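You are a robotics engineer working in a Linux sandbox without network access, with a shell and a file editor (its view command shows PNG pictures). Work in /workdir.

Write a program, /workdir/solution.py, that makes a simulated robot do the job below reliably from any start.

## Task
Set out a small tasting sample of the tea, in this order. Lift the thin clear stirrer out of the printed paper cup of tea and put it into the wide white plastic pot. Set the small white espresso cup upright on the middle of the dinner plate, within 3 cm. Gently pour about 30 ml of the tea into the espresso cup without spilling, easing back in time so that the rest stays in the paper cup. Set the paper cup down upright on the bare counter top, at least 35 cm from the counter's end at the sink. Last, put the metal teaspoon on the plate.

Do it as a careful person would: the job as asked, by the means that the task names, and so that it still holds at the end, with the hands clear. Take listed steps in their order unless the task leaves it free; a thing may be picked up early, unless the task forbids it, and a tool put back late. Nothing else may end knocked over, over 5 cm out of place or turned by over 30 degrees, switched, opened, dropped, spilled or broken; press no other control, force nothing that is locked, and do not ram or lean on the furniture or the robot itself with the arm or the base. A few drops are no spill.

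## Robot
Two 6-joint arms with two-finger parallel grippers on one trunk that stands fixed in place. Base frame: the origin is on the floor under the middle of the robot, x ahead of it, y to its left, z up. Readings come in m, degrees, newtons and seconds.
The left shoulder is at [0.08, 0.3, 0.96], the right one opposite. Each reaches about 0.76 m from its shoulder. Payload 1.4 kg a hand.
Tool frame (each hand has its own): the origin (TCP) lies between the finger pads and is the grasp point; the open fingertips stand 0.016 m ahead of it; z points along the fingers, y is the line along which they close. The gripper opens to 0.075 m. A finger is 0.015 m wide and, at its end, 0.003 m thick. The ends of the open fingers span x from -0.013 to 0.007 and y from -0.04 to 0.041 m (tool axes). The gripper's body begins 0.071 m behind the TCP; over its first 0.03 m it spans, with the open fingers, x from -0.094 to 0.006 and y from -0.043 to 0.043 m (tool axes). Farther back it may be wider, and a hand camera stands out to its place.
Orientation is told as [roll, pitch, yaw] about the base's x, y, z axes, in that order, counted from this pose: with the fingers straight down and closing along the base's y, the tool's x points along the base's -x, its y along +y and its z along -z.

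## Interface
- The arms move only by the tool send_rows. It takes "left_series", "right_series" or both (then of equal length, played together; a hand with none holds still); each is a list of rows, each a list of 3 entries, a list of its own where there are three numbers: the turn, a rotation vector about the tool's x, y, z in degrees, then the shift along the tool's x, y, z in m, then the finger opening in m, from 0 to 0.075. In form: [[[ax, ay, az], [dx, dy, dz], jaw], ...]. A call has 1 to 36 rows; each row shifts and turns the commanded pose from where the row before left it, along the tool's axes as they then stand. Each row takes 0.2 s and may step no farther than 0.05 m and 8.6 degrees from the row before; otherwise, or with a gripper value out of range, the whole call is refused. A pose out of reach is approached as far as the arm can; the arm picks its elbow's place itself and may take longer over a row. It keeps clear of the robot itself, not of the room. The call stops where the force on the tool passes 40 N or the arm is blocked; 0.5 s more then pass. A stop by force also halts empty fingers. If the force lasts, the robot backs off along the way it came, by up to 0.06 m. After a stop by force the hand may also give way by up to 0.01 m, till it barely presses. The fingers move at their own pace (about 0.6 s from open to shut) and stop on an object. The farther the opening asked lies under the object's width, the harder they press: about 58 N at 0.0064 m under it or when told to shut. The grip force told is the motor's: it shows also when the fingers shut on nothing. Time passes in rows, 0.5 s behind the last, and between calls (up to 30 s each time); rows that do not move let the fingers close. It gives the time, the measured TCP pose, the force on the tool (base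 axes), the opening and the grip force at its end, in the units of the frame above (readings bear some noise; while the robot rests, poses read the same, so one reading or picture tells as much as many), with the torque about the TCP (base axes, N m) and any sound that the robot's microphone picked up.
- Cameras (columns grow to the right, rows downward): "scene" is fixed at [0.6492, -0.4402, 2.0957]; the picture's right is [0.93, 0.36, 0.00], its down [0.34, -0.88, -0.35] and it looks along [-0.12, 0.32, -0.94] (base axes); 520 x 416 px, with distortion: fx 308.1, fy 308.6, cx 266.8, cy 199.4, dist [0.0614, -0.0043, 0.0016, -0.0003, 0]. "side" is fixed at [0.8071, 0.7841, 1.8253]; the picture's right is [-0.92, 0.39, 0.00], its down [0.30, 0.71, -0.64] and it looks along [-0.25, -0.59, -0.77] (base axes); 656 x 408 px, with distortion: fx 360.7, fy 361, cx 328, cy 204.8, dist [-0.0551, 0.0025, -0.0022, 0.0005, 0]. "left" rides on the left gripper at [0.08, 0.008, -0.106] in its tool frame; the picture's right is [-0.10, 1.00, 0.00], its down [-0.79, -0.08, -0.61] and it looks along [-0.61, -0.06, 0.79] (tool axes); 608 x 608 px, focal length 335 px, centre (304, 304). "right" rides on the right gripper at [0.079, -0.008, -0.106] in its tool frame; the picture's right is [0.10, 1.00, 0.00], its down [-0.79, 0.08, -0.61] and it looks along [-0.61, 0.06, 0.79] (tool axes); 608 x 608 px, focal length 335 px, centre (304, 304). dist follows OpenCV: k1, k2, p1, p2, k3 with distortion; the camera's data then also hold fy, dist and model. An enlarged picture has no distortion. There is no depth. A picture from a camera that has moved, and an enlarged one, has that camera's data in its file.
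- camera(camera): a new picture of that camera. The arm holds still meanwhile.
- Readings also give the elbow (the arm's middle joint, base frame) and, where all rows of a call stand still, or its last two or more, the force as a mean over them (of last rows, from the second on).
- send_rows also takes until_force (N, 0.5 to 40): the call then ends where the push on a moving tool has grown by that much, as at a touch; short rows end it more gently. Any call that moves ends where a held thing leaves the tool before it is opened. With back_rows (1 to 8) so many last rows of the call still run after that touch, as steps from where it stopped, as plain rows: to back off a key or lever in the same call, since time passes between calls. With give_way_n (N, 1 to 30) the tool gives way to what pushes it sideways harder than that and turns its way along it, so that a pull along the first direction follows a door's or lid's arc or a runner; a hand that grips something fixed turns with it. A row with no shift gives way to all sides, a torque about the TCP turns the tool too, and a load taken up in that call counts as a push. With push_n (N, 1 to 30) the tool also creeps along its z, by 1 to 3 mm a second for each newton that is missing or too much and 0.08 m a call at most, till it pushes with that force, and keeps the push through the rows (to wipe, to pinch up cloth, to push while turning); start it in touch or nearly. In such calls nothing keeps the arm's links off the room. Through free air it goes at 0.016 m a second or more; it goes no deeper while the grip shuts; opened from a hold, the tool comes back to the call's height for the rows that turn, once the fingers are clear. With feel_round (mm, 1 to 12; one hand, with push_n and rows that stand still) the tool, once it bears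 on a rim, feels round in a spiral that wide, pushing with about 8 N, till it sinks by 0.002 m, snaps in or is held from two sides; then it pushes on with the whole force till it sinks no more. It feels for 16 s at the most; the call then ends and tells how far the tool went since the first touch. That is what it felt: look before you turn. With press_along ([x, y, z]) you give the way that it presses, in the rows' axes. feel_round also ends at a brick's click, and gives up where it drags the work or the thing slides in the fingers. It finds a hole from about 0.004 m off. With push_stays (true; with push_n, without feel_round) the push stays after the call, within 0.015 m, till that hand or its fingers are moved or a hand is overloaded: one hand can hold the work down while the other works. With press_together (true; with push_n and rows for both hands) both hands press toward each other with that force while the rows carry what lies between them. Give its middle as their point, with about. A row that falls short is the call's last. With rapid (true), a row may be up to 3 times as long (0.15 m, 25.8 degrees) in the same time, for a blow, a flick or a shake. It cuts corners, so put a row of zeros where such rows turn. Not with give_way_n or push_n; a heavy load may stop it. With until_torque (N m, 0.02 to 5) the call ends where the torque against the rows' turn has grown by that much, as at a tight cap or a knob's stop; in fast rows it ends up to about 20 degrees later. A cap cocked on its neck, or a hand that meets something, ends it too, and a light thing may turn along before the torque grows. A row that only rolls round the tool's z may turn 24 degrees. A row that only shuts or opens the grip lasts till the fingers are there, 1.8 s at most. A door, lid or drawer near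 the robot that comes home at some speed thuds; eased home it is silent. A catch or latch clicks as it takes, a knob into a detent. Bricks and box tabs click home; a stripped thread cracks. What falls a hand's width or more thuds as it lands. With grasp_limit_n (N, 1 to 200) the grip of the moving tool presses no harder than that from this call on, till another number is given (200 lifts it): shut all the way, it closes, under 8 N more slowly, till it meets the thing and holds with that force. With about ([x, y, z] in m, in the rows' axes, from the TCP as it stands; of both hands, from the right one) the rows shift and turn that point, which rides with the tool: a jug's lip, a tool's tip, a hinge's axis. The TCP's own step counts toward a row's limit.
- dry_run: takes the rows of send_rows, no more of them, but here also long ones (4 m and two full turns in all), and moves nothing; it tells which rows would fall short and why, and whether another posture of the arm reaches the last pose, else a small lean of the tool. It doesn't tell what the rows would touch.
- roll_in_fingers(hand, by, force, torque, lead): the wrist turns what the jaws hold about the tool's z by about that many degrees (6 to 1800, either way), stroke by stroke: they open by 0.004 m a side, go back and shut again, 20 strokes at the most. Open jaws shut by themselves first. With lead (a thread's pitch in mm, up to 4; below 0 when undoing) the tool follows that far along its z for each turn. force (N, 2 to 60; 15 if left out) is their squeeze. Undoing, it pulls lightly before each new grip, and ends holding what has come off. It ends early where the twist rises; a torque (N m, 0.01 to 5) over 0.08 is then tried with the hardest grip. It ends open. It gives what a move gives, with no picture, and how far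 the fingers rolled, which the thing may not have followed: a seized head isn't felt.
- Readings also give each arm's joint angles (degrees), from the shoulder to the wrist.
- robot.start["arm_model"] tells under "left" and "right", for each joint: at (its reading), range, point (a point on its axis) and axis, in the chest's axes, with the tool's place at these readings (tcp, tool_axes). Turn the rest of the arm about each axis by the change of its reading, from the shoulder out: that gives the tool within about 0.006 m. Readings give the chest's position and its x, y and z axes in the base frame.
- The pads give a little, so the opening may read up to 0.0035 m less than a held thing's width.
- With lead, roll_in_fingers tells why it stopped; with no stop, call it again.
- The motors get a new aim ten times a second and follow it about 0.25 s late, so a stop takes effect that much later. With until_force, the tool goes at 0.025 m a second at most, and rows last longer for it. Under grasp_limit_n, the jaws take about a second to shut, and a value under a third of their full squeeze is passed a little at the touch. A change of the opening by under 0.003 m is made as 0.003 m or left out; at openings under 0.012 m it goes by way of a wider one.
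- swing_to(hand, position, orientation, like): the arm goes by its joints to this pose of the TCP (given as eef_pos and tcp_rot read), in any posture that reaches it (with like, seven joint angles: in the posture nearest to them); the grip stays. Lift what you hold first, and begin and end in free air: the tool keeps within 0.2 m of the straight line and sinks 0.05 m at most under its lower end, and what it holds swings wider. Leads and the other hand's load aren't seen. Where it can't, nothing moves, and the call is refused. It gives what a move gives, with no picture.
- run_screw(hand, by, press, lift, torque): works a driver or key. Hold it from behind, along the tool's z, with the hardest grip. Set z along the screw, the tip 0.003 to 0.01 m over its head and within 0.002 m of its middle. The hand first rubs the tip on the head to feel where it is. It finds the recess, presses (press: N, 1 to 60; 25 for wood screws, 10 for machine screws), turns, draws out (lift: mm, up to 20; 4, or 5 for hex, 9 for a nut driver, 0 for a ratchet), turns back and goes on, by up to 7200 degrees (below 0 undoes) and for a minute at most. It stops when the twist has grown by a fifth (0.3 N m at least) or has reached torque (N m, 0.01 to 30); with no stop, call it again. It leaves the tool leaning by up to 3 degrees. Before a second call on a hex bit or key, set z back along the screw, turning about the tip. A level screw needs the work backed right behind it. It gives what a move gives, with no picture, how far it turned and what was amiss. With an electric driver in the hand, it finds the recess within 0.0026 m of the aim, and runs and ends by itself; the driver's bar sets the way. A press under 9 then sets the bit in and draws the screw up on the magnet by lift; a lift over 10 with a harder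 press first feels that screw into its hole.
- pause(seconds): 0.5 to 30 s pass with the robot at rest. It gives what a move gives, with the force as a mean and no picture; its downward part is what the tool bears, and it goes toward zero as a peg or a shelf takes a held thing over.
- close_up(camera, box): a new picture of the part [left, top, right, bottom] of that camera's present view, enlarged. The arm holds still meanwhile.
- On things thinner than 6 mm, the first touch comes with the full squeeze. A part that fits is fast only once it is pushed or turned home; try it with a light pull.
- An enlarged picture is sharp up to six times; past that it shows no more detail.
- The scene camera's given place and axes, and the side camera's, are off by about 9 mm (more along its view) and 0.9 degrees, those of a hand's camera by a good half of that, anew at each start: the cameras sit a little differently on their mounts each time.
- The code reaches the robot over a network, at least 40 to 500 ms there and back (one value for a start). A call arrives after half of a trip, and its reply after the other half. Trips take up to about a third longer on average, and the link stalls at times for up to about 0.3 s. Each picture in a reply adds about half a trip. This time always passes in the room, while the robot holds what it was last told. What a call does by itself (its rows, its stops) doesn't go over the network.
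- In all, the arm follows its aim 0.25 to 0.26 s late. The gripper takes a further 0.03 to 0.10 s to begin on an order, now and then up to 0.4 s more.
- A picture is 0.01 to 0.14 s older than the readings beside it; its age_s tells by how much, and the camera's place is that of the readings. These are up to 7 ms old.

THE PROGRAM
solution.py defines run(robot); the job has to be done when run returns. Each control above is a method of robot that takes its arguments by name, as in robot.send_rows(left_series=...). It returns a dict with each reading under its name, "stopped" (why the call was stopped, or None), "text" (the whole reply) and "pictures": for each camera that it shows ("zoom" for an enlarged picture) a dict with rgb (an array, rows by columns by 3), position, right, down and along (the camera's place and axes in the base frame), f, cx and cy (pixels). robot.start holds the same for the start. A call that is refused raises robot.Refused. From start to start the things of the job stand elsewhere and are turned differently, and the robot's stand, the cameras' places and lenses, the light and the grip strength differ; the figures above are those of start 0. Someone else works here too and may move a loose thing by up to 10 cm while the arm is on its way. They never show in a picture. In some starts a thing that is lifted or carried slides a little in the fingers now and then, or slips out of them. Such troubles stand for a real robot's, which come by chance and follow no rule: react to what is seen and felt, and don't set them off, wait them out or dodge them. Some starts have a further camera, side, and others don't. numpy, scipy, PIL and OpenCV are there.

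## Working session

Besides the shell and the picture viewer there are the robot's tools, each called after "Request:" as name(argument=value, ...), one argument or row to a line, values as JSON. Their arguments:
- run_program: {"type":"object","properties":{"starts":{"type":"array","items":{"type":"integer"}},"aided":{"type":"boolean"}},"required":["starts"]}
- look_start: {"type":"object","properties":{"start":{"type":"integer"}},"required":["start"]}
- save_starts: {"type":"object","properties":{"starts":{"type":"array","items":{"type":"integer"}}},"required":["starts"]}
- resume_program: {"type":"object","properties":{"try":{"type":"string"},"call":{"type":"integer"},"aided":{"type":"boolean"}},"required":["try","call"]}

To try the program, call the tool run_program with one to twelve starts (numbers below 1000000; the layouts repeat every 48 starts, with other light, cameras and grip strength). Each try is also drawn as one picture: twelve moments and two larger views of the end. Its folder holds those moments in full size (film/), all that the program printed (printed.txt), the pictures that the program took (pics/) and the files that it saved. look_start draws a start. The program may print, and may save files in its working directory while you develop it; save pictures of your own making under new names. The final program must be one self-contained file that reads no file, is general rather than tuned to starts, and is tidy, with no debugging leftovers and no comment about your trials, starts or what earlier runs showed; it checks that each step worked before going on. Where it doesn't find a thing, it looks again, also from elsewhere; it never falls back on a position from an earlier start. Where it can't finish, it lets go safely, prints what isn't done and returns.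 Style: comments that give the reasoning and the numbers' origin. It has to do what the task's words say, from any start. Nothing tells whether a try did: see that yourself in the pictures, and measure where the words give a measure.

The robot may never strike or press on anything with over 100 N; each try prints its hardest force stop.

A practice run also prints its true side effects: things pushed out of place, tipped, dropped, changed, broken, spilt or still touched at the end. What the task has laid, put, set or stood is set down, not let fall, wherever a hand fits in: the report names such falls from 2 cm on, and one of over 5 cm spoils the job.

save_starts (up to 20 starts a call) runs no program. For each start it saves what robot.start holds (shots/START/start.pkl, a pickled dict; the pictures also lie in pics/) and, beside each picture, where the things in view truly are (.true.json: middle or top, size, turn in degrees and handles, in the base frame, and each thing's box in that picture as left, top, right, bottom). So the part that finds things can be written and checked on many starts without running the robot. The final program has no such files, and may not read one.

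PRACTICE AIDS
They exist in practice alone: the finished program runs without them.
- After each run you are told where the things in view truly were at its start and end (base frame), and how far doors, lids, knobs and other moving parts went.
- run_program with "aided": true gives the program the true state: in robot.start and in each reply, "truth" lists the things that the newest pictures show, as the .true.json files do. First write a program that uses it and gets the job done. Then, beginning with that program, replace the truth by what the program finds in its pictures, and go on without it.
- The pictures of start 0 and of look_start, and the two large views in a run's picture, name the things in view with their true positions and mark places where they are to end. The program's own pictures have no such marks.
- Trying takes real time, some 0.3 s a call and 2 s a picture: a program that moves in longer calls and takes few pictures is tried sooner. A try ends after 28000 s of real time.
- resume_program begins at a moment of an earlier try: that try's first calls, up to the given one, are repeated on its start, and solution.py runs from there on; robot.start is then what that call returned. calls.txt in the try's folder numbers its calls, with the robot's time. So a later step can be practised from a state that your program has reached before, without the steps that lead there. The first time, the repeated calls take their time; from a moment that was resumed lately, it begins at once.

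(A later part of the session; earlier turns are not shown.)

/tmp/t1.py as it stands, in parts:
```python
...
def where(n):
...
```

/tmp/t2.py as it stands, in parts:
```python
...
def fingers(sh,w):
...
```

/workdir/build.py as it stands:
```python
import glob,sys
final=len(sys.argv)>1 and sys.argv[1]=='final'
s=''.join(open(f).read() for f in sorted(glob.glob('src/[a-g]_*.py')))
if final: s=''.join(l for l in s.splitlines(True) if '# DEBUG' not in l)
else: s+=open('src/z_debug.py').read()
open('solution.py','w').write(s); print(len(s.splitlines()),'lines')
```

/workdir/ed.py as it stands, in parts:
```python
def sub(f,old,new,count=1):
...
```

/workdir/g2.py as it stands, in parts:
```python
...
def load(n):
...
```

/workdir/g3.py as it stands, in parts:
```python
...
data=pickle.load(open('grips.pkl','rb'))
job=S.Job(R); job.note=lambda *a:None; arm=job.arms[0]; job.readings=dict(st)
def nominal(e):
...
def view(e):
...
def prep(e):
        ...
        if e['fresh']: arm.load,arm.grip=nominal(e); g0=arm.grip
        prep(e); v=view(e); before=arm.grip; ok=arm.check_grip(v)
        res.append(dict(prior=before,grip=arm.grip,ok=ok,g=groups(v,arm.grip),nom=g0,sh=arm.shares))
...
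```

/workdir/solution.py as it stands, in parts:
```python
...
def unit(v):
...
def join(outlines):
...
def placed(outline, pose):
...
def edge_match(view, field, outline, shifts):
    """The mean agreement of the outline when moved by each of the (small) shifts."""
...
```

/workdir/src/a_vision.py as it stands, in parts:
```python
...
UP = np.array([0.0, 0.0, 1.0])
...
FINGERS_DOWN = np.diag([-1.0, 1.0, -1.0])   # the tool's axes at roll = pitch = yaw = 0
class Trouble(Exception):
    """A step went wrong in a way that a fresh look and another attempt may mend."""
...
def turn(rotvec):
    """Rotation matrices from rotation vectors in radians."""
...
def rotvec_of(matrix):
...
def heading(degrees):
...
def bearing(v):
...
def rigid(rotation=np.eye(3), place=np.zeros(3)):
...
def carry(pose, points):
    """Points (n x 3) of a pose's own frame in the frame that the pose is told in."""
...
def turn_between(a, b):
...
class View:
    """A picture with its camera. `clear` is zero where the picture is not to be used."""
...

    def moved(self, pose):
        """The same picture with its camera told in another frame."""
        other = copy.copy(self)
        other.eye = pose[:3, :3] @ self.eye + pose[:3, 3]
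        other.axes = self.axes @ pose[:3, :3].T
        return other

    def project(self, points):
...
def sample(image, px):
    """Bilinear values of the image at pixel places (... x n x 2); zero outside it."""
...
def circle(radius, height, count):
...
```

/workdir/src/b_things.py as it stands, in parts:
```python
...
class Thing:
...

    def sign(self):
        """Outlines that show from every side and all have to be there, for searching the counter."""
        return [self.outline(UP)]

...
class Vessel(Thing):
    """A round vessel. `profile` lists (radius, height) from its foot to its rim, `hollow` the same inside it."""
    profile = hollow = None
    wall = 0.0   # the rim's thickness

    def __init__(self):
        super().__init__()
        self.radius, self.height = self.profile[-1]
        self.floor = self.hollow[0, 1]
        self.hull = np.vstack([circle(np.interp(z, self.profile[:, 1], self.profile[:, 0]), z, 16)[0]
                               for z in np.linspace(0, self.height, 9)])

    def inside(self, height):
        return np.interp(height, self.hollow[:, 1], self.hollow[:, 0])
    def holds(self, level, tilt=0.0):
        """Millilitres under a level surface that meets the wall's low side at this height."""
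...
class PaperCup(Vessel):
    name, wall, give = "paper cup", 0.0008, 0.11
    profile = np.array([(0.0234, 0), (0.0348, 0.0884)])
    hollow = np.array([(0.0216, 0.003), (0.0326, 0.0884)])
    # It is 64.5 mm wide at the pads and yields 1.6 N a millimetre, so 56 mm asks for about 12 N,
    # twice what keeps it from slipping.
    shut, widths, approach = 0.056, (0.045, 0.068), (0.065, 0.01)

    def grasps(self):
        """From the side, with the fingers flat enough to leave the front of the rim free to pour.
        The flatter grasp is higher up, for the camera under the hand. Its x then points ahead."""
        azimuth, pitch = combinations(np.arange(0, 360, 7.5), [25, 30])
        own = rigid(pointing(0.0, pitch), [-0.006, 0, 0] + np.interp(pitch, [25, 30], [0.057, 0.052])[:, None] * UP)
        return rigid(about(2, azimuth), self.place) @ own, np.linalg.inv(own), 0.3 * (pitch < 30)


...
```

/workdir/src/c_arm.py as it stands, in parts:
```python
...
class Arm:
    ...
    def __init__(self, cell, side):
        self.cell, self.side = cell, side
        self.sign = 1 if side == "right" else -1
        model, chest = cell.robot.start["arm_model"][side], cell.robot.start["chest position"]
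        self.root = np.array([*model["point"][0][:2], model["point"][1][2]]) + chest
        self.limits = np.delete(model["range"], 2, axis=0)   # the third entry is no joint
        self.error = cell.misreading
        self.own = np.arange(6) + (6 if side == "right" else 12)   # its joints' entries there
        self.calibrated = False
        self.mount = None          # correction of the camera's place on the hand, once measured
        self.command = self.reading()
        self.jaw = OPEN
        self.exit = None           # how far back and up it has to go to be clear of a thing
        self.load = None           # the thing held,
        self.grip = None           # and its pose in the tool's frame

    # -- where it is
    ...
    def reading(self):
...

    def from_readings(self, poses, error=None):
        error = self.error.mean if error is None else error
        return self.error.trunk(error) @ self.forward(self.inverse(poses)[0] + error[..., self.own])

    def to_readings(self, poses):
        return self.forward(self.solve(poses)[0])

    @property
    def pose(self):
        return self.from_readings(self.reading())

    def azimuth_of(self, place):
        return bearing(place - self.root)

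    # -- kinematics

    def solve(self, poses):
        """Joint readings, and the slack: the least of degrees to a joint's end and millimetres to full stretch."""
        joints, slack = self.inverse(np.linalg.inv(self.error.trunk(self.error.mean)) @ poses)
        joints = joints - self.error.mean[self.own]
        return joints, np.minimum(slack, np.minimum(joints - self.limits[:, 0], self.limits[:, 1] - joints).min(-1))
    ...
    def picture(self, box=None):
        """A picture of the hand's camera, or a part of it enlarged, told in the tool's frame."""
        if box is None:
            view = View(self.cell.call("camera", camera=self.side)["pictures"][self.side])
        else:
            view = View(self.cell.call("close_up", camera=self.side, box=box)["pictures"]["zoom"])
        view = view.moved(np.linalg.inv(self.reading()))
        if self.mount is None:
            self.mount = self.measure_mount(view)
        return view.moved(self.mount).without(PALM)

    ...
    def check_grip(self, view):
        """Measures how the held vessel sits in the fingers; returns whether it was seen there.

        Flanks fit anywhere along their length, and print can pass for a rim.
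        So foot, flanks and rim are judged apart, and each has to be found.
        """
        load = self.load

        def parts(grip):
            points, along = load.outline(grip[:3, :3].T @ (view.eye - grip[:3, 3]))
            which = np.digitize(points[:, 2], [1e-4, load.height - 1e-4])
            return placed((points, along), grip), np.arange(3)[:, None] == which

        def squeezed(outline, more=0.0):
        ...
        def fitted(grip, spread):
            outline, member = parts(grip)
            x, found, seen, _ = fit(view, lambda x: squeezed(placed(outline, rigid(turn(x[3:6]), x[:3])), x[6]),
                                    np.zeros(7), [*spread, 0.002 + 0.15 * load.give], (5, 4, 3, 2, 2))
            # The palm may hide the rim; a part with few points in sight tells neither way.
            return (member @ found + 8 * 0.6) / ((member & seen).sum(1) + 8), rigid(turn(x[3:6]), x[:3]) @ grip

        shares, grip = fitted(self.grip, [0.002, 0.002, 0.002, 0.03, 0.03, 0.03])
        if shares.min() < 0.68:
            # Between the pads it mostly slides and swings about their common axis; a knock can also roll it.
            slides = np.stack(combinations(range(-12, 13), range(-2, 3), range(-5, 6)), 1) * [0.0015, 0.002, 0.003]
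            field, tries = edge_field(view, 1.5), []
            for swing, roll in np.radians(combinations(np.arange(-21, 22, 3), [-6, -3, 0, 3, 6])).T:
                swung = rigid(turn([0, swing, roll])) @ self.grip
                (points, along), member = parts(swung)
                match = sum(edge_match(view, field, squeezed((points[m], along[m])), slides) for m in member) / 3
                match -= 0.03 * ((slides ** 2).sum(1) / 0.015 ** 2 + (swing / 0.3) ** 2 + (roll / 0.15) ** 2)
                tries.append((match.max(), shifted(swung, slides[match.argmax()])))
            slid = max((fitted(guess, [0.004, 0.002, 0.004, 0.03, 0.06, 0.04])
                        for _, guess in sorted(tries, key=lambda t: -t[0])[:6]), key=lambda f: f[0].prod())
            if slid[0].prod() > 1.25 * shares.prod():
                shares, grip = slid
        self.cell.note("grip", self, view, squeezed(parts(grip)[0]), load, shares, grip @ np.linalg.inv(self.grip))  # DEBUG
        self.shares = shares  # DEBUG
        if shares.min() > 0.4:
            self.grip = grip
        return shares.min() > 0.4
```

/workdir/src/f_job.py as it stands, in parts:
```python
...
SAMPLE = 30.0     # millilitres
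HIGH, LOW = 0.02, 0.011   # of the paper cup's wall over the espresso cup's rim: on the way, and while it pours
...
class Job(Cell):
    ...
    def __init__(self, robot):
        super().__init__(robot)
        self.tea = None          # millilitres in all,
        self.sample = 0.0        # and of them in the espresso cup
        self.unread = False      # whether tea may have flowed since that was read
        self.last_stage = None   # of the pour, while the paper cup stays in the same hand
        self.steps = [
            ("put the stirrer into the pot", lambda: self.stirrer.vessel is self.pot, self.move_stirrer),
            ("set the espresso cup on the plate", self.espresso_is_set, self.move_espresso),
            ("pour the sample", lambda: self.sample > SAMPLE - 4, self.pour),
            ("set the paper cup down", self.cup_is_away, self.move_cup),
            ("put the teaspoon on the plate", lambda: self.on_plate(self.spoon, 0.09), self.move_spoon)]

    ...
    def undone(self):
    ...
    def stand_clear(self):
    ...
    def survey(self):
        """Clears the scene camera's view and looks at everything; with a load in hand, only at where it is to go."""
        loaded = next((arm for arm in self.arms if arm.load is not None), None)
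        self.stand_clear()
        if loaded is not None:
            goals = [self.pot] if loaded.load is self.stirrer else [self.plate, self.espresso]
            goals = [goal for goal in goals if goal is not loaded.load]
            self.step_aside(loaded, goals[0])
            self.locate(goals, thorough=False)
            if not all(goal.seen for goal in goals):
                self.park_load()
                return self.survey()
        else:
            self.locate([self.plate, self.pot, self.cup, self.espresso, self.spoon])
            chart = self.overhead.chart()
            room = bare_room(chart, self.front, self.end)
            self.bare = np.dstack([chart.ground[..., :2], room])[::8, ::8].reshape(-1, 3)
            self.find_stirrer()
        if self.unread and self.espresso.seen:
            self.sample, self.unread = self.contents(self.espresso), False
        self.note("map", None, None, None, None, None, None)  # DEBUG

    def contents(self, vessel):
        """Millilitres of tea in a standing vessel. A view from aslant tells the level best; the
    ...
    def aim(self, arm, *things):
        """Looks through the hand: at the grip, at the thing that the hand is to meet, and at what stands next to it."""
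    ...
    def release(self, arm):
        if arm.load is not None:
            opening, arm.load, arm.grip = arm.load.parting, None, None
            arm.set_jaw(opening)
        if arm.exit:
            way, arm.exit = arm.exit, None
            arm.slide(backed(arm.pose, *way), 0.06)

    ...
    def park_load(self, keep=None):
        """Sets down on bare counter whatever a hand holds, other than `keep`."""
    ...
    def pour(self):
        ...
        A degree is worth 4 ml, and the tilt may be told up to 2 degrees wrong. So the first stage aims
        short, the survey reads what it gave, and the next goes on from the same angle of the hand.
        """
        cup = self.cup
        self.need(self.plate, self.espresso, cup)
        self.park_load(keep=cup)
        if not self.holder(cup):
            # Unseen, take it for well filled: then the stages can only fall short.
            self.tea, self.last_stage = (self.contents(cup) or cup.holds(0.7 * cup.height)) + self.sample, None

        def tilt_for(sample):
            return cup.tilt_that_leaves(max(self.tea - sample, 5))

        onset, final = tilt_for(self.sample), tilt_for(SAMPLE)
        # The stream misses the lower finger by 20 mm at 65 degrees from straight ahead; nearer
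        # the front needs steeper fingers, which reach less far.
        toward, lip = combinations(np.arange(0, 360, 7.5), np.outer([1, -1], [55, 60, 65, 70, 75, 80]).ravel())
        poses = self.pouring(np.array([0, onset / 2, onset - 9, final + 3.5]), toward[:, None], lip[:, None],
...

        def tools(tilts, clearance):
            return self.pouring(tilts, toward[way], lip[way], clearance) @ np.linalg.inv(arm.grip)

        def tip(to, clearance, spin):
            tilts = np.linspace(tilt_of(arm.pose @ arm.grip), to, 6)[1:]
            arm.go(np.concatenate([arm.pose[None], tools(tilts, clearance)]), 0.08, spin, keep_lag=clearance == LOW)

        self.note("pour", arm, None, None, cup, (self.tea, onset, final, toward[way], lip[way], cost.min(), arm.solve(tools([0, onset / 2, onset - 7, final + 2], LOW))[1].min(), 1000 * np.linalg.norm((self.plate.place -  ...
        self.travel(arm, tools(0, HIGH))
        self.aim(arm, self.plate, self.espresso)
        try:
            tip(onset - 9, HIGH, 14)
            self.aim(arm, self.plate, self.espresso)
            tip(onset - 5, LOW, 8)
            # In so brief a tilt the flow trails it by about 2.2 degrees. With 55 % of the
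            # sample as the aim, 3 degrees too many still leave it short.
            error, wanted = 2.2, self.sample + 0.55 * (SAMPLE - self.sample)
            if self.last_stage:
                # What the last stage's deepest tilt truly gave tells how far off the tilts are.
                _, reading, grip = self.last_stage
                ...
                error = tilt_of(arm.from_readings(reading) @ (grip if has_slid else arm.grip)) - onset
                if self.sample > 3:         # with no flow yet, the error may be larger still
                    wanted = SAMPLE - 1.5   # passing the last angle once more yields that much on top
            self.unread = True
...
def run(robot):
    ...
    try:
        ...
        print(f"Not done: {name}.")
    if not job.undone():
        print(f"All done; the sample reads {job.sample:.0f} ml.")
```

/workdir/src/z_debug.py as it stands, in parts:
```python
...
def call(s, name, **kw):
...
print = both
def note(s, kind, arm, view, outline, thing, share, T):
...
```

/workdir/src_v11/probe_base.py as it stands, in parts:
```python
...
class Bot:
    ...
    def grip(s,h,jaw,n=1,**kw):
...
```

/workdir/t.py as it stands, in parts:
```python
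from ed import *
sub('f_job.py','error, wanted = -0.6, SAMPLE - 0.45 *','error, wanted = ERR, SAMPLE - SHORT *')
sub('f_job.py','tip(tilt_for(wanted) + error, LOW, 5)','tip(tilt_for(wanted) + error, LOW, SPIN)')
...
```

View /workdir/pics/m.jpg

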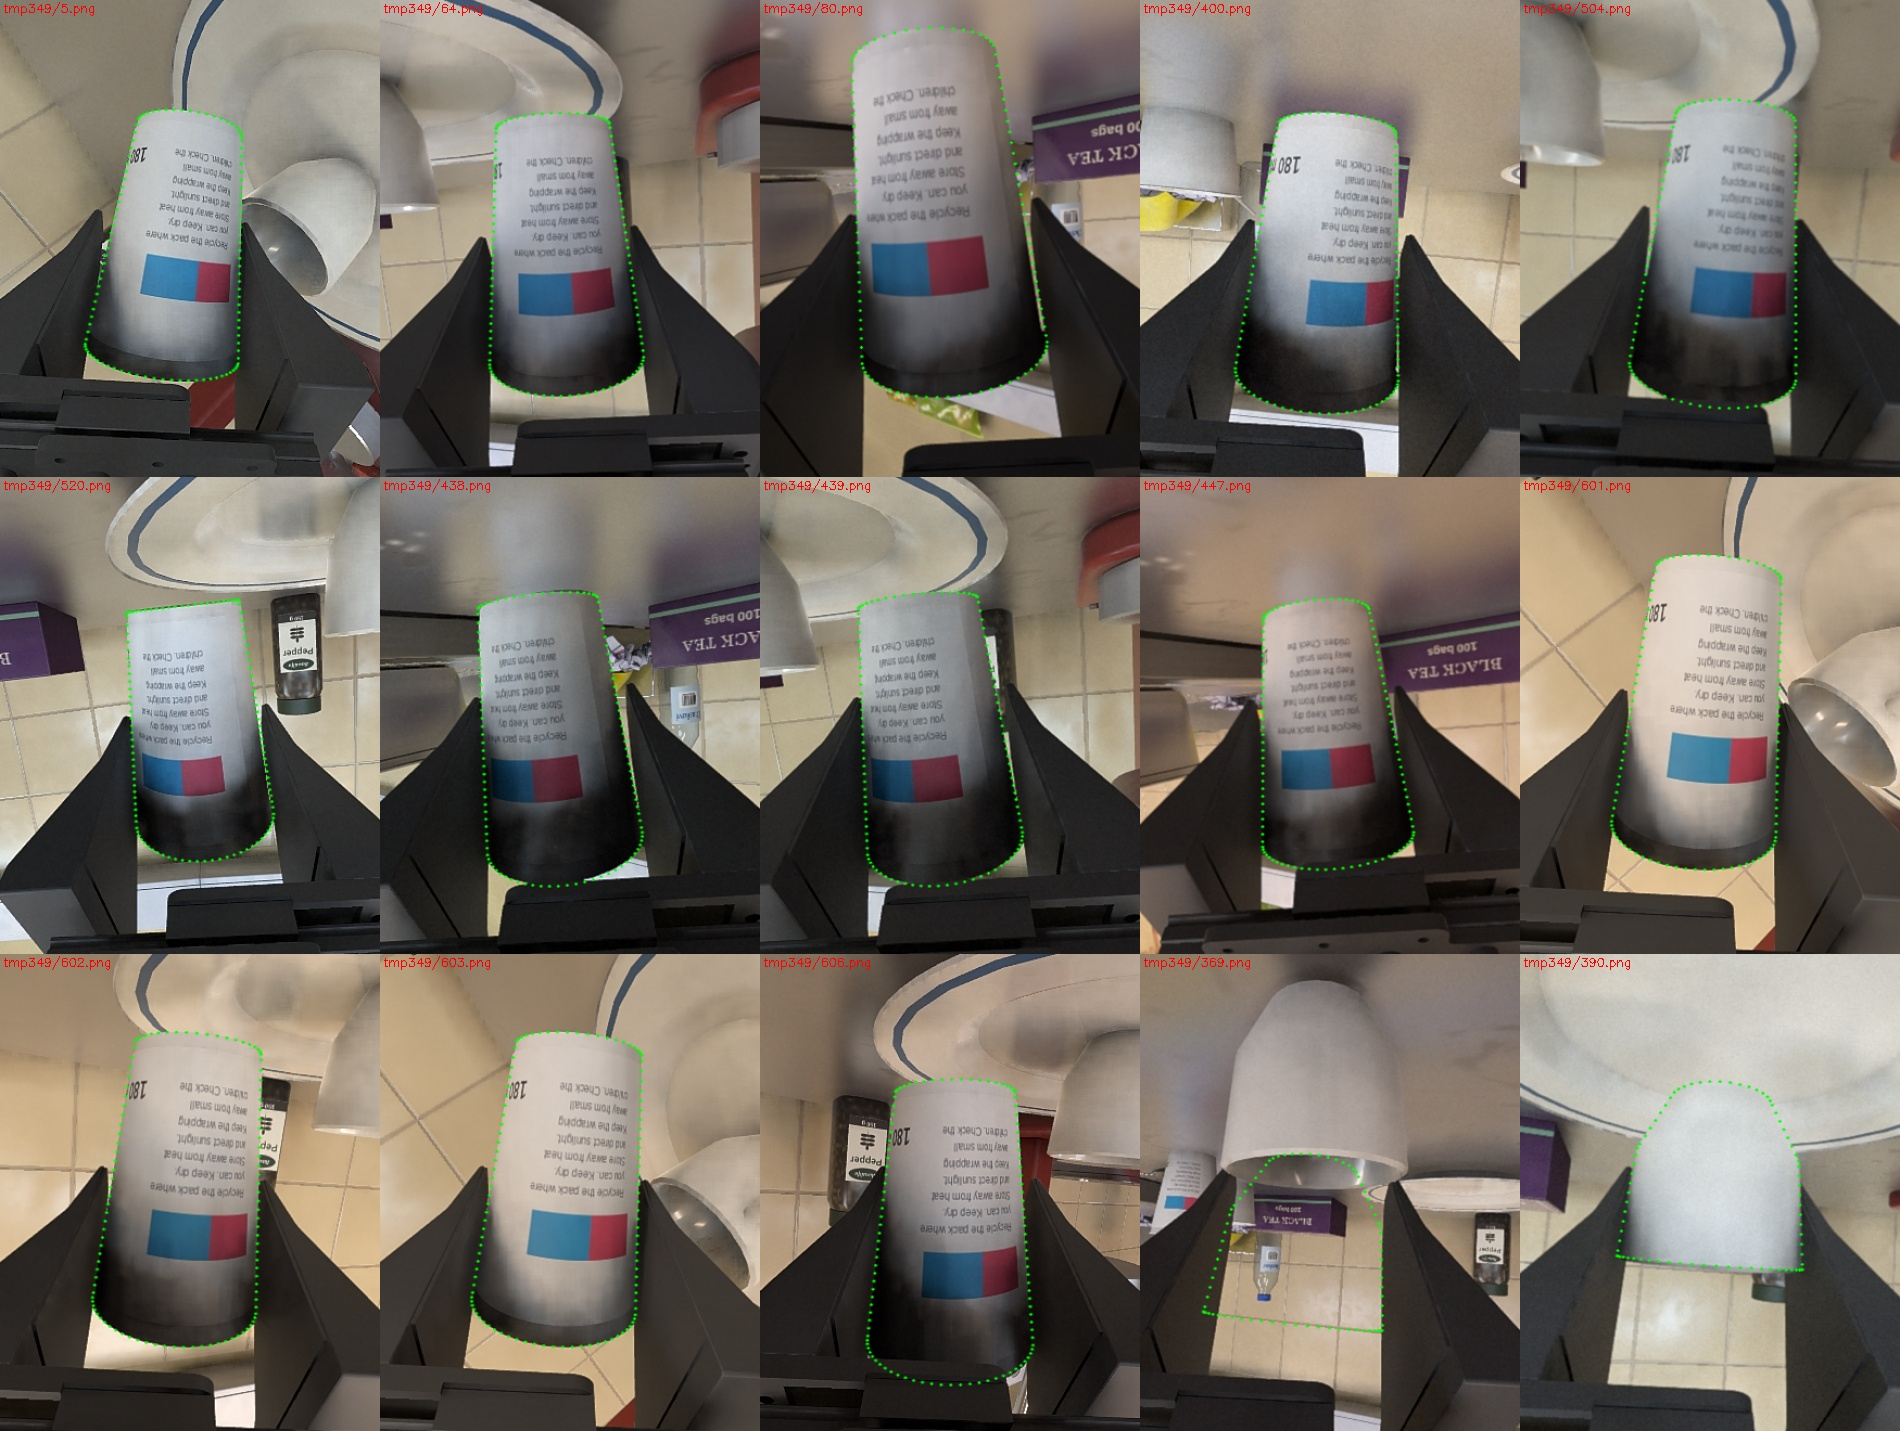

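```bash
cd /workdir; python - <<'E'
import pickle,numpy as np
np.set_printoptions(suppress=True, linewidth=200)
D=pickle.load(open('grips.pkl','rb'))
from collections import defaultdict
by=defaultdict(list)
for i,e in enumerate(D): by[e['run'],e['eye'][1]>0].append(i)
dev=[]
for k,I in by.items():
    E=np.array([D[i]['eye'] for i in I]); m=np.median(E,0)
    for i,x in zip(I,E):
        d=(x-m)*1000; dev.append(np.linalg.norm(d))
        if np.linalg.norm(d)>3: print(i,D[i]['run'],D[i]['n'],D[i]['kind'],D[i]['fresh'],d.round(1))
print(np.percentile(dev,[50,75,90,95,99]).round(2))
L=pickle.load(open('runs/049_start329/log.pkl','rb'))
for n in (127,128,129,130,131): print(n,L[n][0],list(L[n][2].keys()),L[n][3]['right_eef_pos'],L[n][3]['time_s'])
print(L[128][2]['text'])
E
```

```text
602 049_start329 129 paper False [-5.  -0.5 -0.1]
[0.41 0.65 0.91 1.03 1.48]
127 send_rows ['text'] [0.662, -0.4587, 0.9811] 251.1
128 send_rows ['text'] [0.7576, -0.356, 0.9567] 253.9
129 camera ['stopped', 'taken', 'pictures'] [0.7576, -0.356, 0.9567] 253.9
130 send_rows ['text'] [0.7567, -0.3116, 0.9715] 260.9
131 camera ['stopped', 'taken', 'pictures'] [0.7567, -0.3116, 0.9715] 260.9
time_s: 253.9
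left_eef_pos: [0.1724, 0.6126, 1.0793]
left_tcp_rot: [2.3, -26.9, 68.1]
left_contact_force: [2.4, 3.5, 2.3]
left_ft_torque: [0.06, 0.07, 0.02]
left_gripper_width: 0.075
left_gripper_force: 0.1
left_joint angles: [-69.2, 1.4, 0.0, 81.6, 70.0, 91.8, -1.0]
left_elbow: [0.0691, 0.325, 1.224]
right_eef_pos: [0.7576, -0.356, 0.9567]
right_tcp_rot: [-5.2, -68.0, 23.9]
right_contact_force: [-14.0, 1.3, -2.5]
right_ft_torque: [-0.04, -0.07, 0.04]
right_gripper_width: 0.0571
right_gripper_force: 13.1
right_joint angles: [-9.8, 63.0, 0.0, 38.5, 13.0, 64.0, -13.4]
right_elbow: [0.311, -0.3429, 1.08]
right joints allow a turn about the tool's z of: [130.0, -100.0]
chest position: [0.0, 0.0001, 0.9599]
chest axes: [[1.0, 0.0, 0.0], [0.0, 1.0, 0.0], [0.0, 0.0, 1.0]]
```

```bash
cd /workdir; python - <<'E'
from ed import *
# a View's pose
sub('a_vision.py','''    def moved(self, pose):
        """The same picture''','''    @property
    def pose(self):
        return rigid(self.axes.T, self.eye)

    def moved(self, pose):
        """The same picture''')
sub('c_arm.py','''        self.mount = None          # correction of the camera's place on the hand, once measured
''','''        self.camera = np.linalg.inv(self.reading()) @ View(cell.robot.start["pictures"][side]).pose   # as given,
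        self.mount = None          # and the correction of that place on the hand, once measured
''')
sub('c_arm.py','''        self.grip = None           # and its pose in the tool's frame
''','''        self.grip = None           # its pose in the tool's frame,
        self.in_doubt = False      # and whether that has failed to be borne out
''')
sub('c_arm.py','''            view = View(self.cell.call("camera", camera=self.side)["pictures"][self.side])
''','''            view = View(self.cell.call("camera", camera=self.side)["pictures"][self.side])
            # It comes without readings, while a stretched arm may sway on by 5 mm. Its camera tells where the hand is.
            now = view.pose @ np.linalg.inv(self.camera)
            angles = Rotation.from_matrix(now[:3, :3] @ FINGERS_DOWN).as_euler("xyz", degrees=True)
            self.cell.readings = {**self.cell.readings,
                                  f"{self.side}_eef_pos": now[:3, 3], f"{self.side}_tcp_rot": angles}
''')
sub('c_arm.py','''"""Measures how the held vessel sits in the fingers; returns whether it was seen there.
''','''"""Measures how the held vessel sits in the fingers.
''')
sub('c_arm.py','''        if shares.min() > 0.4:
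            self.grip = grip
        return shares.min() > 0.4
''','''        self.in_doubt = shares.prod() < 0.22   # a true fit finds 0.8 of each part, a false one 0.2 of one of them
        if not self.in_doubt:
            self.grip = grip
''')
sub('f_job.py','''        self.unread = False      # whether tea may have flowed since that was read
''','''        self.unread = False      # whether tea may have flowed since that was read
        self.missing = 0.0       # millilitres that have left the one cup and do not show in the other
''')
sub('f_job.py','lambda: self.sample > SAMPLE - 4, self.pour)','lambda: self.sample > SAMPLE - 4 or self.missing, self.pour)')
sub('f_job.py','''        loaded = next((arm for arm in self.arms if arm.load is not None), None)
        self.stand_clear()
''','''        if any(arm.in_doubt for arm in self.arms):
            self.park_load()
        loaded = next((arm for arm in self.arms if arm.load is not None), None)
        self.stand_clear()
''')
sub('f_job.py','''            opening, arm.load, arm.grip = arm.load.parting, None, None
''','''            opening, arm.load, arm.grip, arm.in_doubt = arm.load.parting, None, None, False
''')
sub('f_job.py','''            self.tea, self.last_stage = (self.contents(cup) or cup.holds(0.7 * cup.height)) + self.sample, None
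''','''            tea = (self.contents(cup) or cup.holds(0.7 * cup.height)) + self.sample
            if self.tea and tea < self.tea - 10:   # three times what the readings may differ by
                self.missing = self.tea - tea      # spilt or misread; either way no more may be poured
                return
            self.tea, self.last_stage = tea, None
''')
sub('f_job.py','''        self.note("pour", arm,''','''        def take_aim():
            self.aim(arm, self.plate, self.espresso)
            if arm.in_doubt:
                raise Trouble("the paper cup does not show clearly in the fingers")

        self.note("pour", arm,''')
sub('f_job.py','''        self.aim(arm, self.plate, self.espresso)
        try:
            tip(onset - 9, HIGH, 14)
            self.aim(arm, self.plate, self.espresso)
''','''        take_aim()
        try:
            tip(onset - 9, HIGH, 14)
            take_aim()
''')
sub('f_job.py','''                if self.sample > 3:         # with no flow yet''','''                if error > 7.5:   # 20 ml short, which no error of the tilt explains
                    arm.in_doubt = True
                    raise Trouble("the tea does not arrive as it should")
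                if self.sample > 3:         # with no flow yet''')
sub('f_job.py','''    if not job.undone():
''','''    if job.missing:
        print(f"Not done: pour the sample. It reads {job.sample:.0f} ml, and {job.missing:.0f} ml may have been spilt.")
    elif not job.undone():
''')
E
python build.py; sed -i 's/ok=arm.check_grip(v)/arm.check_grip(v); ok=not arm.in_doubt/' g3.py
cat > g8.py <<'E'
from g3 import *
res=pickle.load(open('grips_new.pkl','rb')); rng=np.random.default_rng(int(sys.argv[1])); out_=[]
for i in rng.permutation(len(data))[:int(sys.argv[2])]:
    e=data[i]
    if i==369: continue
    arm.load,_=nominal(e); prep(e); v=view(e); true=res[i]['grip']
    hide=e['kind']=='paper' and rng.random()<.5
    if hide:
        rim=v.project(carry(true,circle(arm.load.radius,arm.load.height,40)[0]))[:,1].max()
        v.clear[int(rim-rng.uniform(15,45)):]=0
    a=rng.uniform(0,2*np.pi); d=rng.uniform(2,16)/1000
    slip=rigid(turn(np.radians([0,rng.normal()*6,rng.normal()*3])),[d*np.cos(a),rng.normal()*.002,d*np.sin(a)])
    arm.grip=np.linalg.inv(slip)@true; arm.check_grip(v)
    lip=np.array([[0,0,arm.load.height],[0,0,0]]); err=np.linalg.norm(carry(arm.grip,lip)-carry(true,lip),axis=1).max()*1000
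    ang=turn_between(arm.grip,true)
    out_.append((e['kind']=='paper',hide,arm.in_doubt,err,ang))
    if arm.in_doubt or err>4: print(i,e['kind'],'hide' if hide else '','DOUBT' if arm.in_doubt else '',arm.shares.round(2),'err %.1f mm %.1f deg'%(err,ang),(slip[:3,3]*1000).round(),np.degrees(rotvec_of(slip[:3,:3])).round())
o=np.array(out_,float)
for k,h in((1,0),(1,1),(0,0)):
    s=o[(o[:,0]==k)&(o[:,1]==h)]; g=s[s[:,2]==0]; print('paper' if k else 'espresso','hidden' if h else '',len(s),'doubt',int(s[:,2].sum()),'err',np.percentile(g[:,3],[50,90,100]).round(1),'deg',np.percentile(g[:,4],[50,90,100]).round(1))
E
(OMP_NUM_THREADS=1 python g8.py 1 130 > a.txt &  OMP_NUM_THREADS=1 python g8.py 2 130 > b.txt; wait); cat a.txt b.txt
```

```text
2117 lines
285 paper hide  [0.71 0.69 0.66] err 12.2 mm 6.5 deg [-14.   1.   3.] [ 0. -1.  2.]
293 paper hide  [0.64 0.83 0.6 ] err 4.0 mm 2.6 deg [13.  4. -6.] [ 0. -7.  2.]
274 paper hide DOUBT [0.84 0.42 0.52] err 10.6 mm 9.9 deg [ 3. -2. -6.] [ 0. -5. -8.]
569 paper hide DOUBT [0.62 0.61 0.49] err 13.9 mm 9.6 deg [12. -1.  3.] [ 0. -9. -4.]
264 paper hide  [0.77 0.72 0.68] err 9.7 mm 1.5 deg [ 6. -3.  5.] [ 0. -9. -5.]
411 paper   [0.75 0.71 0.81] err 9.7 mm 1.0 deg [ 2. -3.  1.] [ 0. -4. -4.]
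128 paper hide  [0.69 0.78 0.67] err 13.0 mm 4.8 deg [-1.  2. -4.] [ 0. 10. -1.]
377 paper hide  [0.62 0.67 0.6 ] err 9.4 mm 3.9 deg [ -2.   1. -13.] [ 0.  9. -1.]
412 paper hide  [0.71 0.89 0.63] err 5.5 mm 3.5 deg [14. -2. -2.] [ 0. -1.  5.]
105 paper hide DOUBT [0.52 0.67 0.43] err 9.5 mm 4.9 deg [ 6. -1. -0.] [ 0.  5. -0.]
175 paper hide DOUBT [0.65 0.43 0.52] err 17.7 mm 6.8 deg [  6.   0. -12.] [ 0. -6. -3.]
129 paper hide  [0.84 0.7  0.53] err 9.3 mm 0.4 deg [11.  2.  1.] [ 0. 11.  4.]
413 paper hide  [0.65 0.67 0.69] err 9.5 mm 1.1 deg [-15.  -2.   4.] [ 0. 11. -1.]
538 paper hide DOUBT [0.62 0.57 0.42] err 13.1 mm 4.4 deg [11.  0. -3.] [ 0. -4. -1.]
441 paper hide  [0.74 0.63 0.52] err 7.1 mm 6.2 deg [-0. -1.  3.] [  0. -15.  -0.]
267 paper hide DOUBT [0.8  0.64 0.37] err 6.4 mm 3.2 deg [-1. -1. -5.] [ 0. -3. -1.]
103 paper hide DOUBT [0.61 0.6  0.37] err 6.1 mm 4.6 deg [-4. -0. -3.] [ 0. -2.  4.]
619 paper hide  [0.86 0.7  0.52] err 8.7 mm 2.4 deg [15.  1.  2.] [ 0. -1. -5.]
512 paper hide  [0.74 0.63 0.76] err 10.3 mm 2.8 deg [-10.  -1.  -5.] [0. 2. 6.]
paper  47 doubt 0 err [0.4 1.1 9.7] deg [0.8 1.2 1.9]
paper hidden 46 doubt 7 err [ 2.3  9.5 13. ] deg [1.3 3.6 6.5]
espresso  36 doubt 0 err [0.9 1.9 3.1] deg [1.2 2.8 3.5]
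74 paper hide DOUBT [0.64 0.57 0.49] err 16.5 mm 5.3 deg [11.  1. -9.] [ 0. -5.  2.]
480 espresso   [0.81 0.65 0.81] err 4.2 mm 5.0 deg [-9.  6. -1.] [0. 9. 0.]
619 paper  DOUBT [0.49 0.65 0.43] err 15.1 mm 2.9 deg [-11.  -2. -10.] [0. 2. 3.]
264 paper hide  [0.77 0.7  0.61] err 9.4 mm 1.2 deg [ 4. -1. -8.] [ 0.  5. -1.]
240 paper hide  [0.76 0.74 0.48] err 5.9 mm 1.6 deg [-3.  1. -9.] [ 0. -4. -5.]
474 paper hide  [0.8  0.78 0.55] err 6.0 mm 1.5 deg [-8. -1. -5.] [0. 2. 5.]
429 paper hide DOUBT [0.67 0.57 0.46] err 10.4 mm 3.9 deg [-8. -1. -5.] [ 0. -4. -1.]
575 paper hide DOUBT [0.78 0.52 0.54] err 10.0 mm 2.4 deg [ 8.  1. -4.] [ 0. -2.  2.]
167 paper   [0.63 0.65 0.59] err 9.9 mm 0.3 deg [-14.  -1.  -3.] [0. 5. 1.]
93 paper  DOUBT [0.73 0.45 0.54] err 6.9 mm 8.2 deg [-2.  1. -1.] [0. 8. 1.]
3 paper hide  [0.83 0.8  0.65] err 8.5 mm 1.1 deg [-4. -1.  4.] [ 0. -6. -5.]
431 paper hide DOUBT [0.82 0.48 0.5 ] err 8.9 mm 7.6 deg [ 6. -1. -1.] [ 0. -6. -5.]
494 paper   [0.68 0.68 0.65] err 12.8 mm 4.3 deg [7. 1. 3.] [ 0. -5.  1.]
285 paper hide  [0.71 0.68 0.67] err 6.9 mm 3.2 deg [ -2.   2. -12.] [ 0. -5.  0.]
paper  56 doubt 2 err [ 0.4  1.5 12.8] deg [0.7 1.2 4.3]
paper hidden 32 doubt 4 err [2.  6.3 9.4] deg [1.1 2.2 3.2]
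espresso  42 doubt 0 err [1.  2.8 4.2] deg [1.2 3.  5.3]
```

```bash
cd /workdir; cat > g9.py <<'E'
from g3 import *
res=pickle.load(open('grips_new.pkl','rb')); zs=np.arange(-0.003,0.092,0.00025); acc=[];ims=[]
for i,e in enumerate(data):
    if e['kind']!='paper' or res[i]['sh'].min()<.8: continue
    arm.load,_=nominal(e); v=view(e); g=res[i]['grip']; eye=g[:3,:3].T@(v.eye-g[:3,3])
    o=heading(bearing(eye)+np.arange(-60,61,1.)); r=0.0234+zs/0.0884*0.0114
    P=carry(g,(r[:,None,None]*o+zs[:,None,None]*UP).reshape(-1,3)).reshape(len(zs),-1,3)*[1,.89,1]
    lab=sample(v.lab,v.project(P)); d=np.linalg.norm(lab[2:]-lab[:-2],axis=-1)/2*1.4
    acc.append((d**2/(d**2+1))[:,15:-15].mean(1)); ims.append(sample(v.rgb,v.project(P)))
A=np.array(acc); m=np.median(A,0); lo=np.percentile(A,10,axis=0)
for k in range(1,len(m)-1):
    if m[k]>m[k-1] and m[k]>=m[k+1] and m[k]>.1: print('%.2f mm  %.2f %.2f'%(zs[k+1]*1000,m[k],lo[k]))
sel=ims[::len(ims)//28][:28]
cv2.imwrite('pics/m.jpg',np.vstack([np.hstack(sel[:14]),np.hstack(sel[14:])])[:,:,::-1])
E
python g9.py
```

```text
-2.00 mm  0.18 0.09
0.00 mm  0.97 0.91
3.75 mm  0.37 0.26
13.25 mm  0.65 0.57
15.25 mm  0.57 0.49
18.00 mm  0.56 0.51
20.00 mm  0.49 0.43
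22.75 mm  0.55 0.49
25.00 mm  0.55 0.47
27.25 mm  0.56 0.47
29.50 mm  0.54 0.46
32.00 mm  0.62 0.55
34.25 mm  0.60 0.52
36.50 mm  0.52 0.44
38.75 mm  0.52 0.43
41.50 mm  0.69 0.58
43.50 mm  0.68 0.56
46.25 mm  0.11 0.05
47.25 mm  0.11 0.06
49.00 mm  0.77 0.69
52.25 mm  0.14 0.07
53.25 mm  0.14 0.08
53.75 mm  0.15 0.08
54.50 mm  0.15 0.09
55.75 mm  0.16 0.10
56.75 mm  0.16 0.10
59.00 mm  0.18 0.14
59.75 mm  0.19 0.14
62.50 mm  0.80 0.71
64.25 mm  0.24 0.16
65.50 mm  0.25 0.16
66.75 mm  0.26 0.17
67.75 mm  0.28 0.16
68.75 mm  0.29 0.17
70.00 mm  0.31 0.18
71.25 mm  0.33 0.19
72.25 mm  0.31 0.18
73.00 mm  0.31 0.18
73.50 mm  0.32 0.18
74.75 mm  0.32 0.19
75.75 mm  0.31 0.17
76.50 mm  0.32 0.16
78.00 mm  0.29 0.13
80.00 mm  0.24 0.11
82.00 mm  0.60 0.42
85.25 mm  0.12 0.06
88.50 mm  1.00 0.97
90.75 mm  0.39 0.17
```

View /workdir/pics/m.jpg

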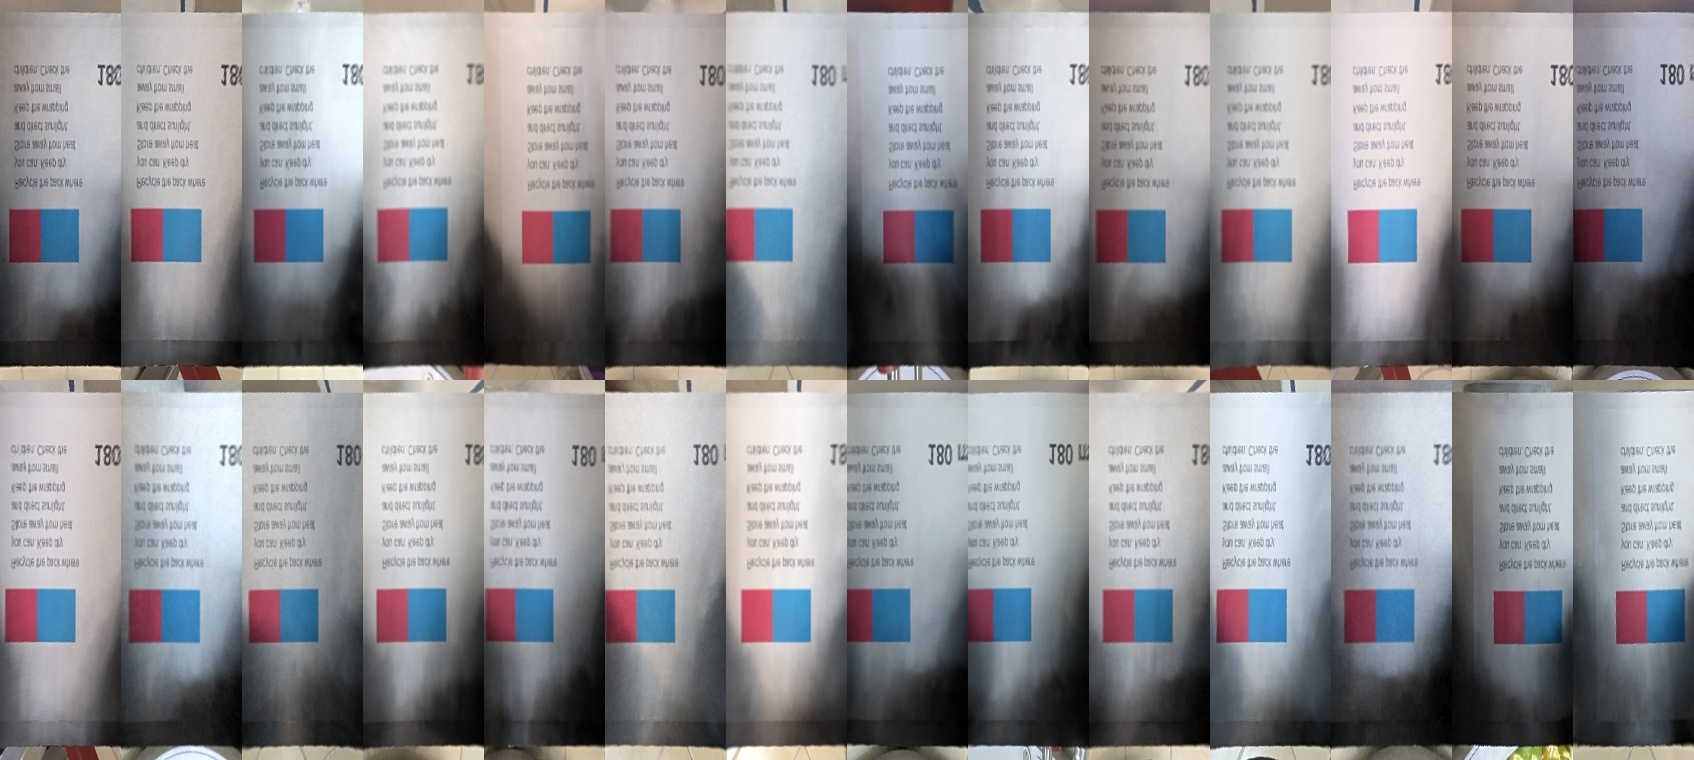

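```bash
cd /workdir; python - <<'E'
from ed import *
sub('b_things.py','''    wall = 0.0   # the rim's thickness
''','''    wall = 0.0   # the rim's thickness
    rings = ()   # the heights at which lines run round it, or part of the way
''')
sub('b_things.py','''        self.hull = np.vstack([circle(np.interp(z, self.profile[:, 1], self.profile[:, 0]), z, 16)[0]
                               for z in np.linspace(0, self.height, 9)])

''','''        self.hull = np.vstack([circle(self.outside(z), z, 16)[0] for z in np.linspace(0, self.height, 9)])

    def outside(self, height):
        return np.interp(height, self.profile[:, 1], self.profile[:, 0])

''')
sub('b_things.py','''    def sign(self):
        return [circle(self.radius, self.height, 72)]
''','''    def parts(self, eye):
        """Its outline with the near side of its rings, and which of the points are foot, flanks, rim and rings."""
        outline, rings = self.outline(eye), [circle(self.outside(z), z, 60) for z in self.rings]
        points, along = join([outline] + rings)
        part = np.where(np.arange(len(points)) < len(outline[0]), np.digitize(points[:, 2], [1e-4, self.height]), 3)
        shows = (part < 3) | (unit(points[:, :2]) @ unit(eye[:2]) > 0.65)
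        return (points[shows], along[shows]), np.arange(4)[:, None] == part[shows]

    def sign(self):
        return [circle(self.radius, self.height, 72)]
''')
sub('b_things.py','''    hollow = np.array([(0.0216, 0.003), (0.0326, 0.0884)])
''','''    hollow = np.array([(0.0216, 0.003), (0.0326, 0.0884)])
    rings = 0.0038, 0.049, 0.0625, 0.082   # the foot's seam, both edges of the printed block, the lip
''')
sub('c_arm.py','''            points, along = load.outline(grip[:3, :3].T @ (view.eye - grip[:3, 3]))
            which = np.digitize(points[:, 2], [1e-4, load.height - 1e-4])
            return placed((points, along), grip), np.arange(3)[:, None] == which
''','''            outline, member = load.parts(grip[:3, :3].T @ (view.eye - grip[:3, 3]))
            return placed(outline, grip), member[member.any(1)]
''')
sub('c_arm.py','''        if shares.min() < 0.68:''','''        if shares[:3].min() < 0.68:''')
sub('c_arm.py','''                match = sum(edge_match(view, field, squeezed((points[m], along[m])), slides) for m in member) / 3
''','''                match = np.mean([edge_match(view, field, squeezed((points[m], along[m])), slides) for m in member], 0)
''')
sub('c_arm.py','''shares.prod() < 0.22 ''','''shares[:3].prod() < 0.22 ''')
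sub('c_arm.py','''        Flanks fit anywhere along their length, and print can pass for a rim.
        So foot, flanks and rim are judged apart, and each has to be found.
''','''        Flanks fit anywhere along their length, and print can pass for a rim. So the parts are judged
        apart: foot, flanks and rim each have to be found, and the rings help to choose among fits.
''')
E
python build.py; time OMP_NUM_THREADS=1 python g3.py grips_new2.pkl; python g7.py grips_new2.pkl | grep -v "^[0-9]"; python - <<'E'
import pickle,numpy as np
from solution import carry,turn_between
A=pickle.load(open('grips_new.pkl','rb'));B=pickle.load(open('grips_new2.pkl','rb'));D=pickle.load(open('grips.pkl','rb'))
lip=np.array([[0,0,.088],[0,0,0]])
for i,(a,b) in enumerate(zip(A,B)):
    e=np.linalg.norm(carry(a['grip'],lip)-carry(b['grip'],lip),axis=1).max()*1000
    if e>2.5: print(i,D[i]['run'],round(e,1),round(turn_between(a['grip'],b['grip']),1),a['sh'].round(2),b['sh'].round(2))
E
```

```text
2128 lines
paper 425 not ok 0 searched 400
[[0.58 0.6  0.43 0.5 ]
 [0.71 0.68 0.57 0.51]
 [0.75 0.73 0.64 0.53]
 [0.8  0.79 0.77 0.57]
 [0.83 0.82 0.83 0.6 ]]
scatter [0.77 0.72 0.48 0.21 0.39 0.33]
espresso 198 not ok 1 searched 48
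[[0.48 0.44 0.62]
 [0.56 0.62 0.65]
 [0.63 0.66 0.68]
 [0.74 0.76 0.74]
 [0.79 0.8  0.81]]
scatter [0.42 0.42 0.42 0.16 0.53 0.26]
95 021_start5 2.5 1.8 [0.71 0.86 0.67] [0.84 0.86 0.62 0.6 ]
96 021_start5 2.9 2.0 [0.73 0.87 0.76] [0.86 0.83 0.75 0.55]
369 027_start42 25.2 9.2 [0.55 0.44 0.71] [0.55 0.44 0.71]
438 036_start196 3.0 2.2 [0.78 0.83 0.69] [0.81 0.81 0.7  0.5 ]
real	3m45.308s
user	3m45.101s
sys	0m1.224s
```

```bash
cd /workdir; sed -i 's/grips_new.pkl/grips_new2.pkl/' g8.py; (OMP_NUM_THREADS=1 python g8.py 1 130 > a.txt &  OMP_NUM_THREADS=1 python g8.py 2 130 > b.txt; wait); cat a.txt b.txt
```

```text
569 paper hide DOUBT [0.64 0.64 0.46 0.34] err 13.9 mm 9.6 deg [12. -1.  3.] [ 0. -9. -4.]
175 paper hide DOUBT [0.6  0.62 0.38 0.29] err 17.7 mm 6.8 deg [  6.   0. -12.] [ 0. -6. -3.]
paper  47 doubt 0 err [0.2 0.5 1.1] deg [0.5 1.4 1.8]
paper hidden 46 doubt 2 err [0.7 1.6 2.4] deg [0.7 1.4 2.1]
espresso  36 doubt 0 err [0.9 1.9 3.1] deg [1.2 2.8 3.5]
480 espresso   [0.81 0.65 0.81] err 4.2 mm 5.0 deg [-9.  6. -1.] [0. 9. 0.]
619 paper  DOUBT [0.62 0.56 0.45 0.38] err 15.1 mm 2.9 deg [-11.  -2. -10.] [0. 2. 3.]
575 paper hide DOUBT [0.75 0.52 0.51 0.21] err 10.0 mm 2.4 deg [ 8.  1. -4.] [ 0. -2.  2.]
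paper  56 doubt 1 err [0.3 0.7 1.2] deg [0.5 1.1 2.1]
paper hidden 32 doubt 1 err [0.5 1.3 2.5] deg [0.5 1.  2.1]
espresso  42 doubt 0 err [1.  2.8 4.2] deg [1.2 3.  5.3]
```

```bash
cd /workdir; python build.py && time python dry.py 0 4 29 2>&1 | tail -12
```

```text
2128 lines
     plan teaspoon right inf az 59.0 pitch 60.0
     plan teaspoon left 1.39 az -15.0 pitch 40.0
29 ok | sim 207 s, 75 calls, cpu 5 s
     plan stirrer right 0.38 az -38.0 pitch 35.0
     plan espresso cup right 0.2 az 6.0 pitch 37.0
     29 lookout [  0.44   0.51  -0.39   1.05  52.64 -65.04]
     plan paper cup right 1.0 az -15.0 pitch 30.0
     37 pour [ 70.    57.63  65.76  97.5   65.     0.9   17.81 666.1    0.  ]
     45 lookout [  0.92   0.57  -0.12   1.09  50.91 -97.58]
     47 pour [ 70.    62.15  65.76  97.5   65.     0.89  18.21 666.1    0.  ]
     54 lookout [  0.92   0.57  -0.12   1.09  50.91 -97.58]
     plan teaspoon right 0.98 az 21.0 pitch 45.0
real	0m13.955s
user	0m13.550s
sys	0m0.604s
```

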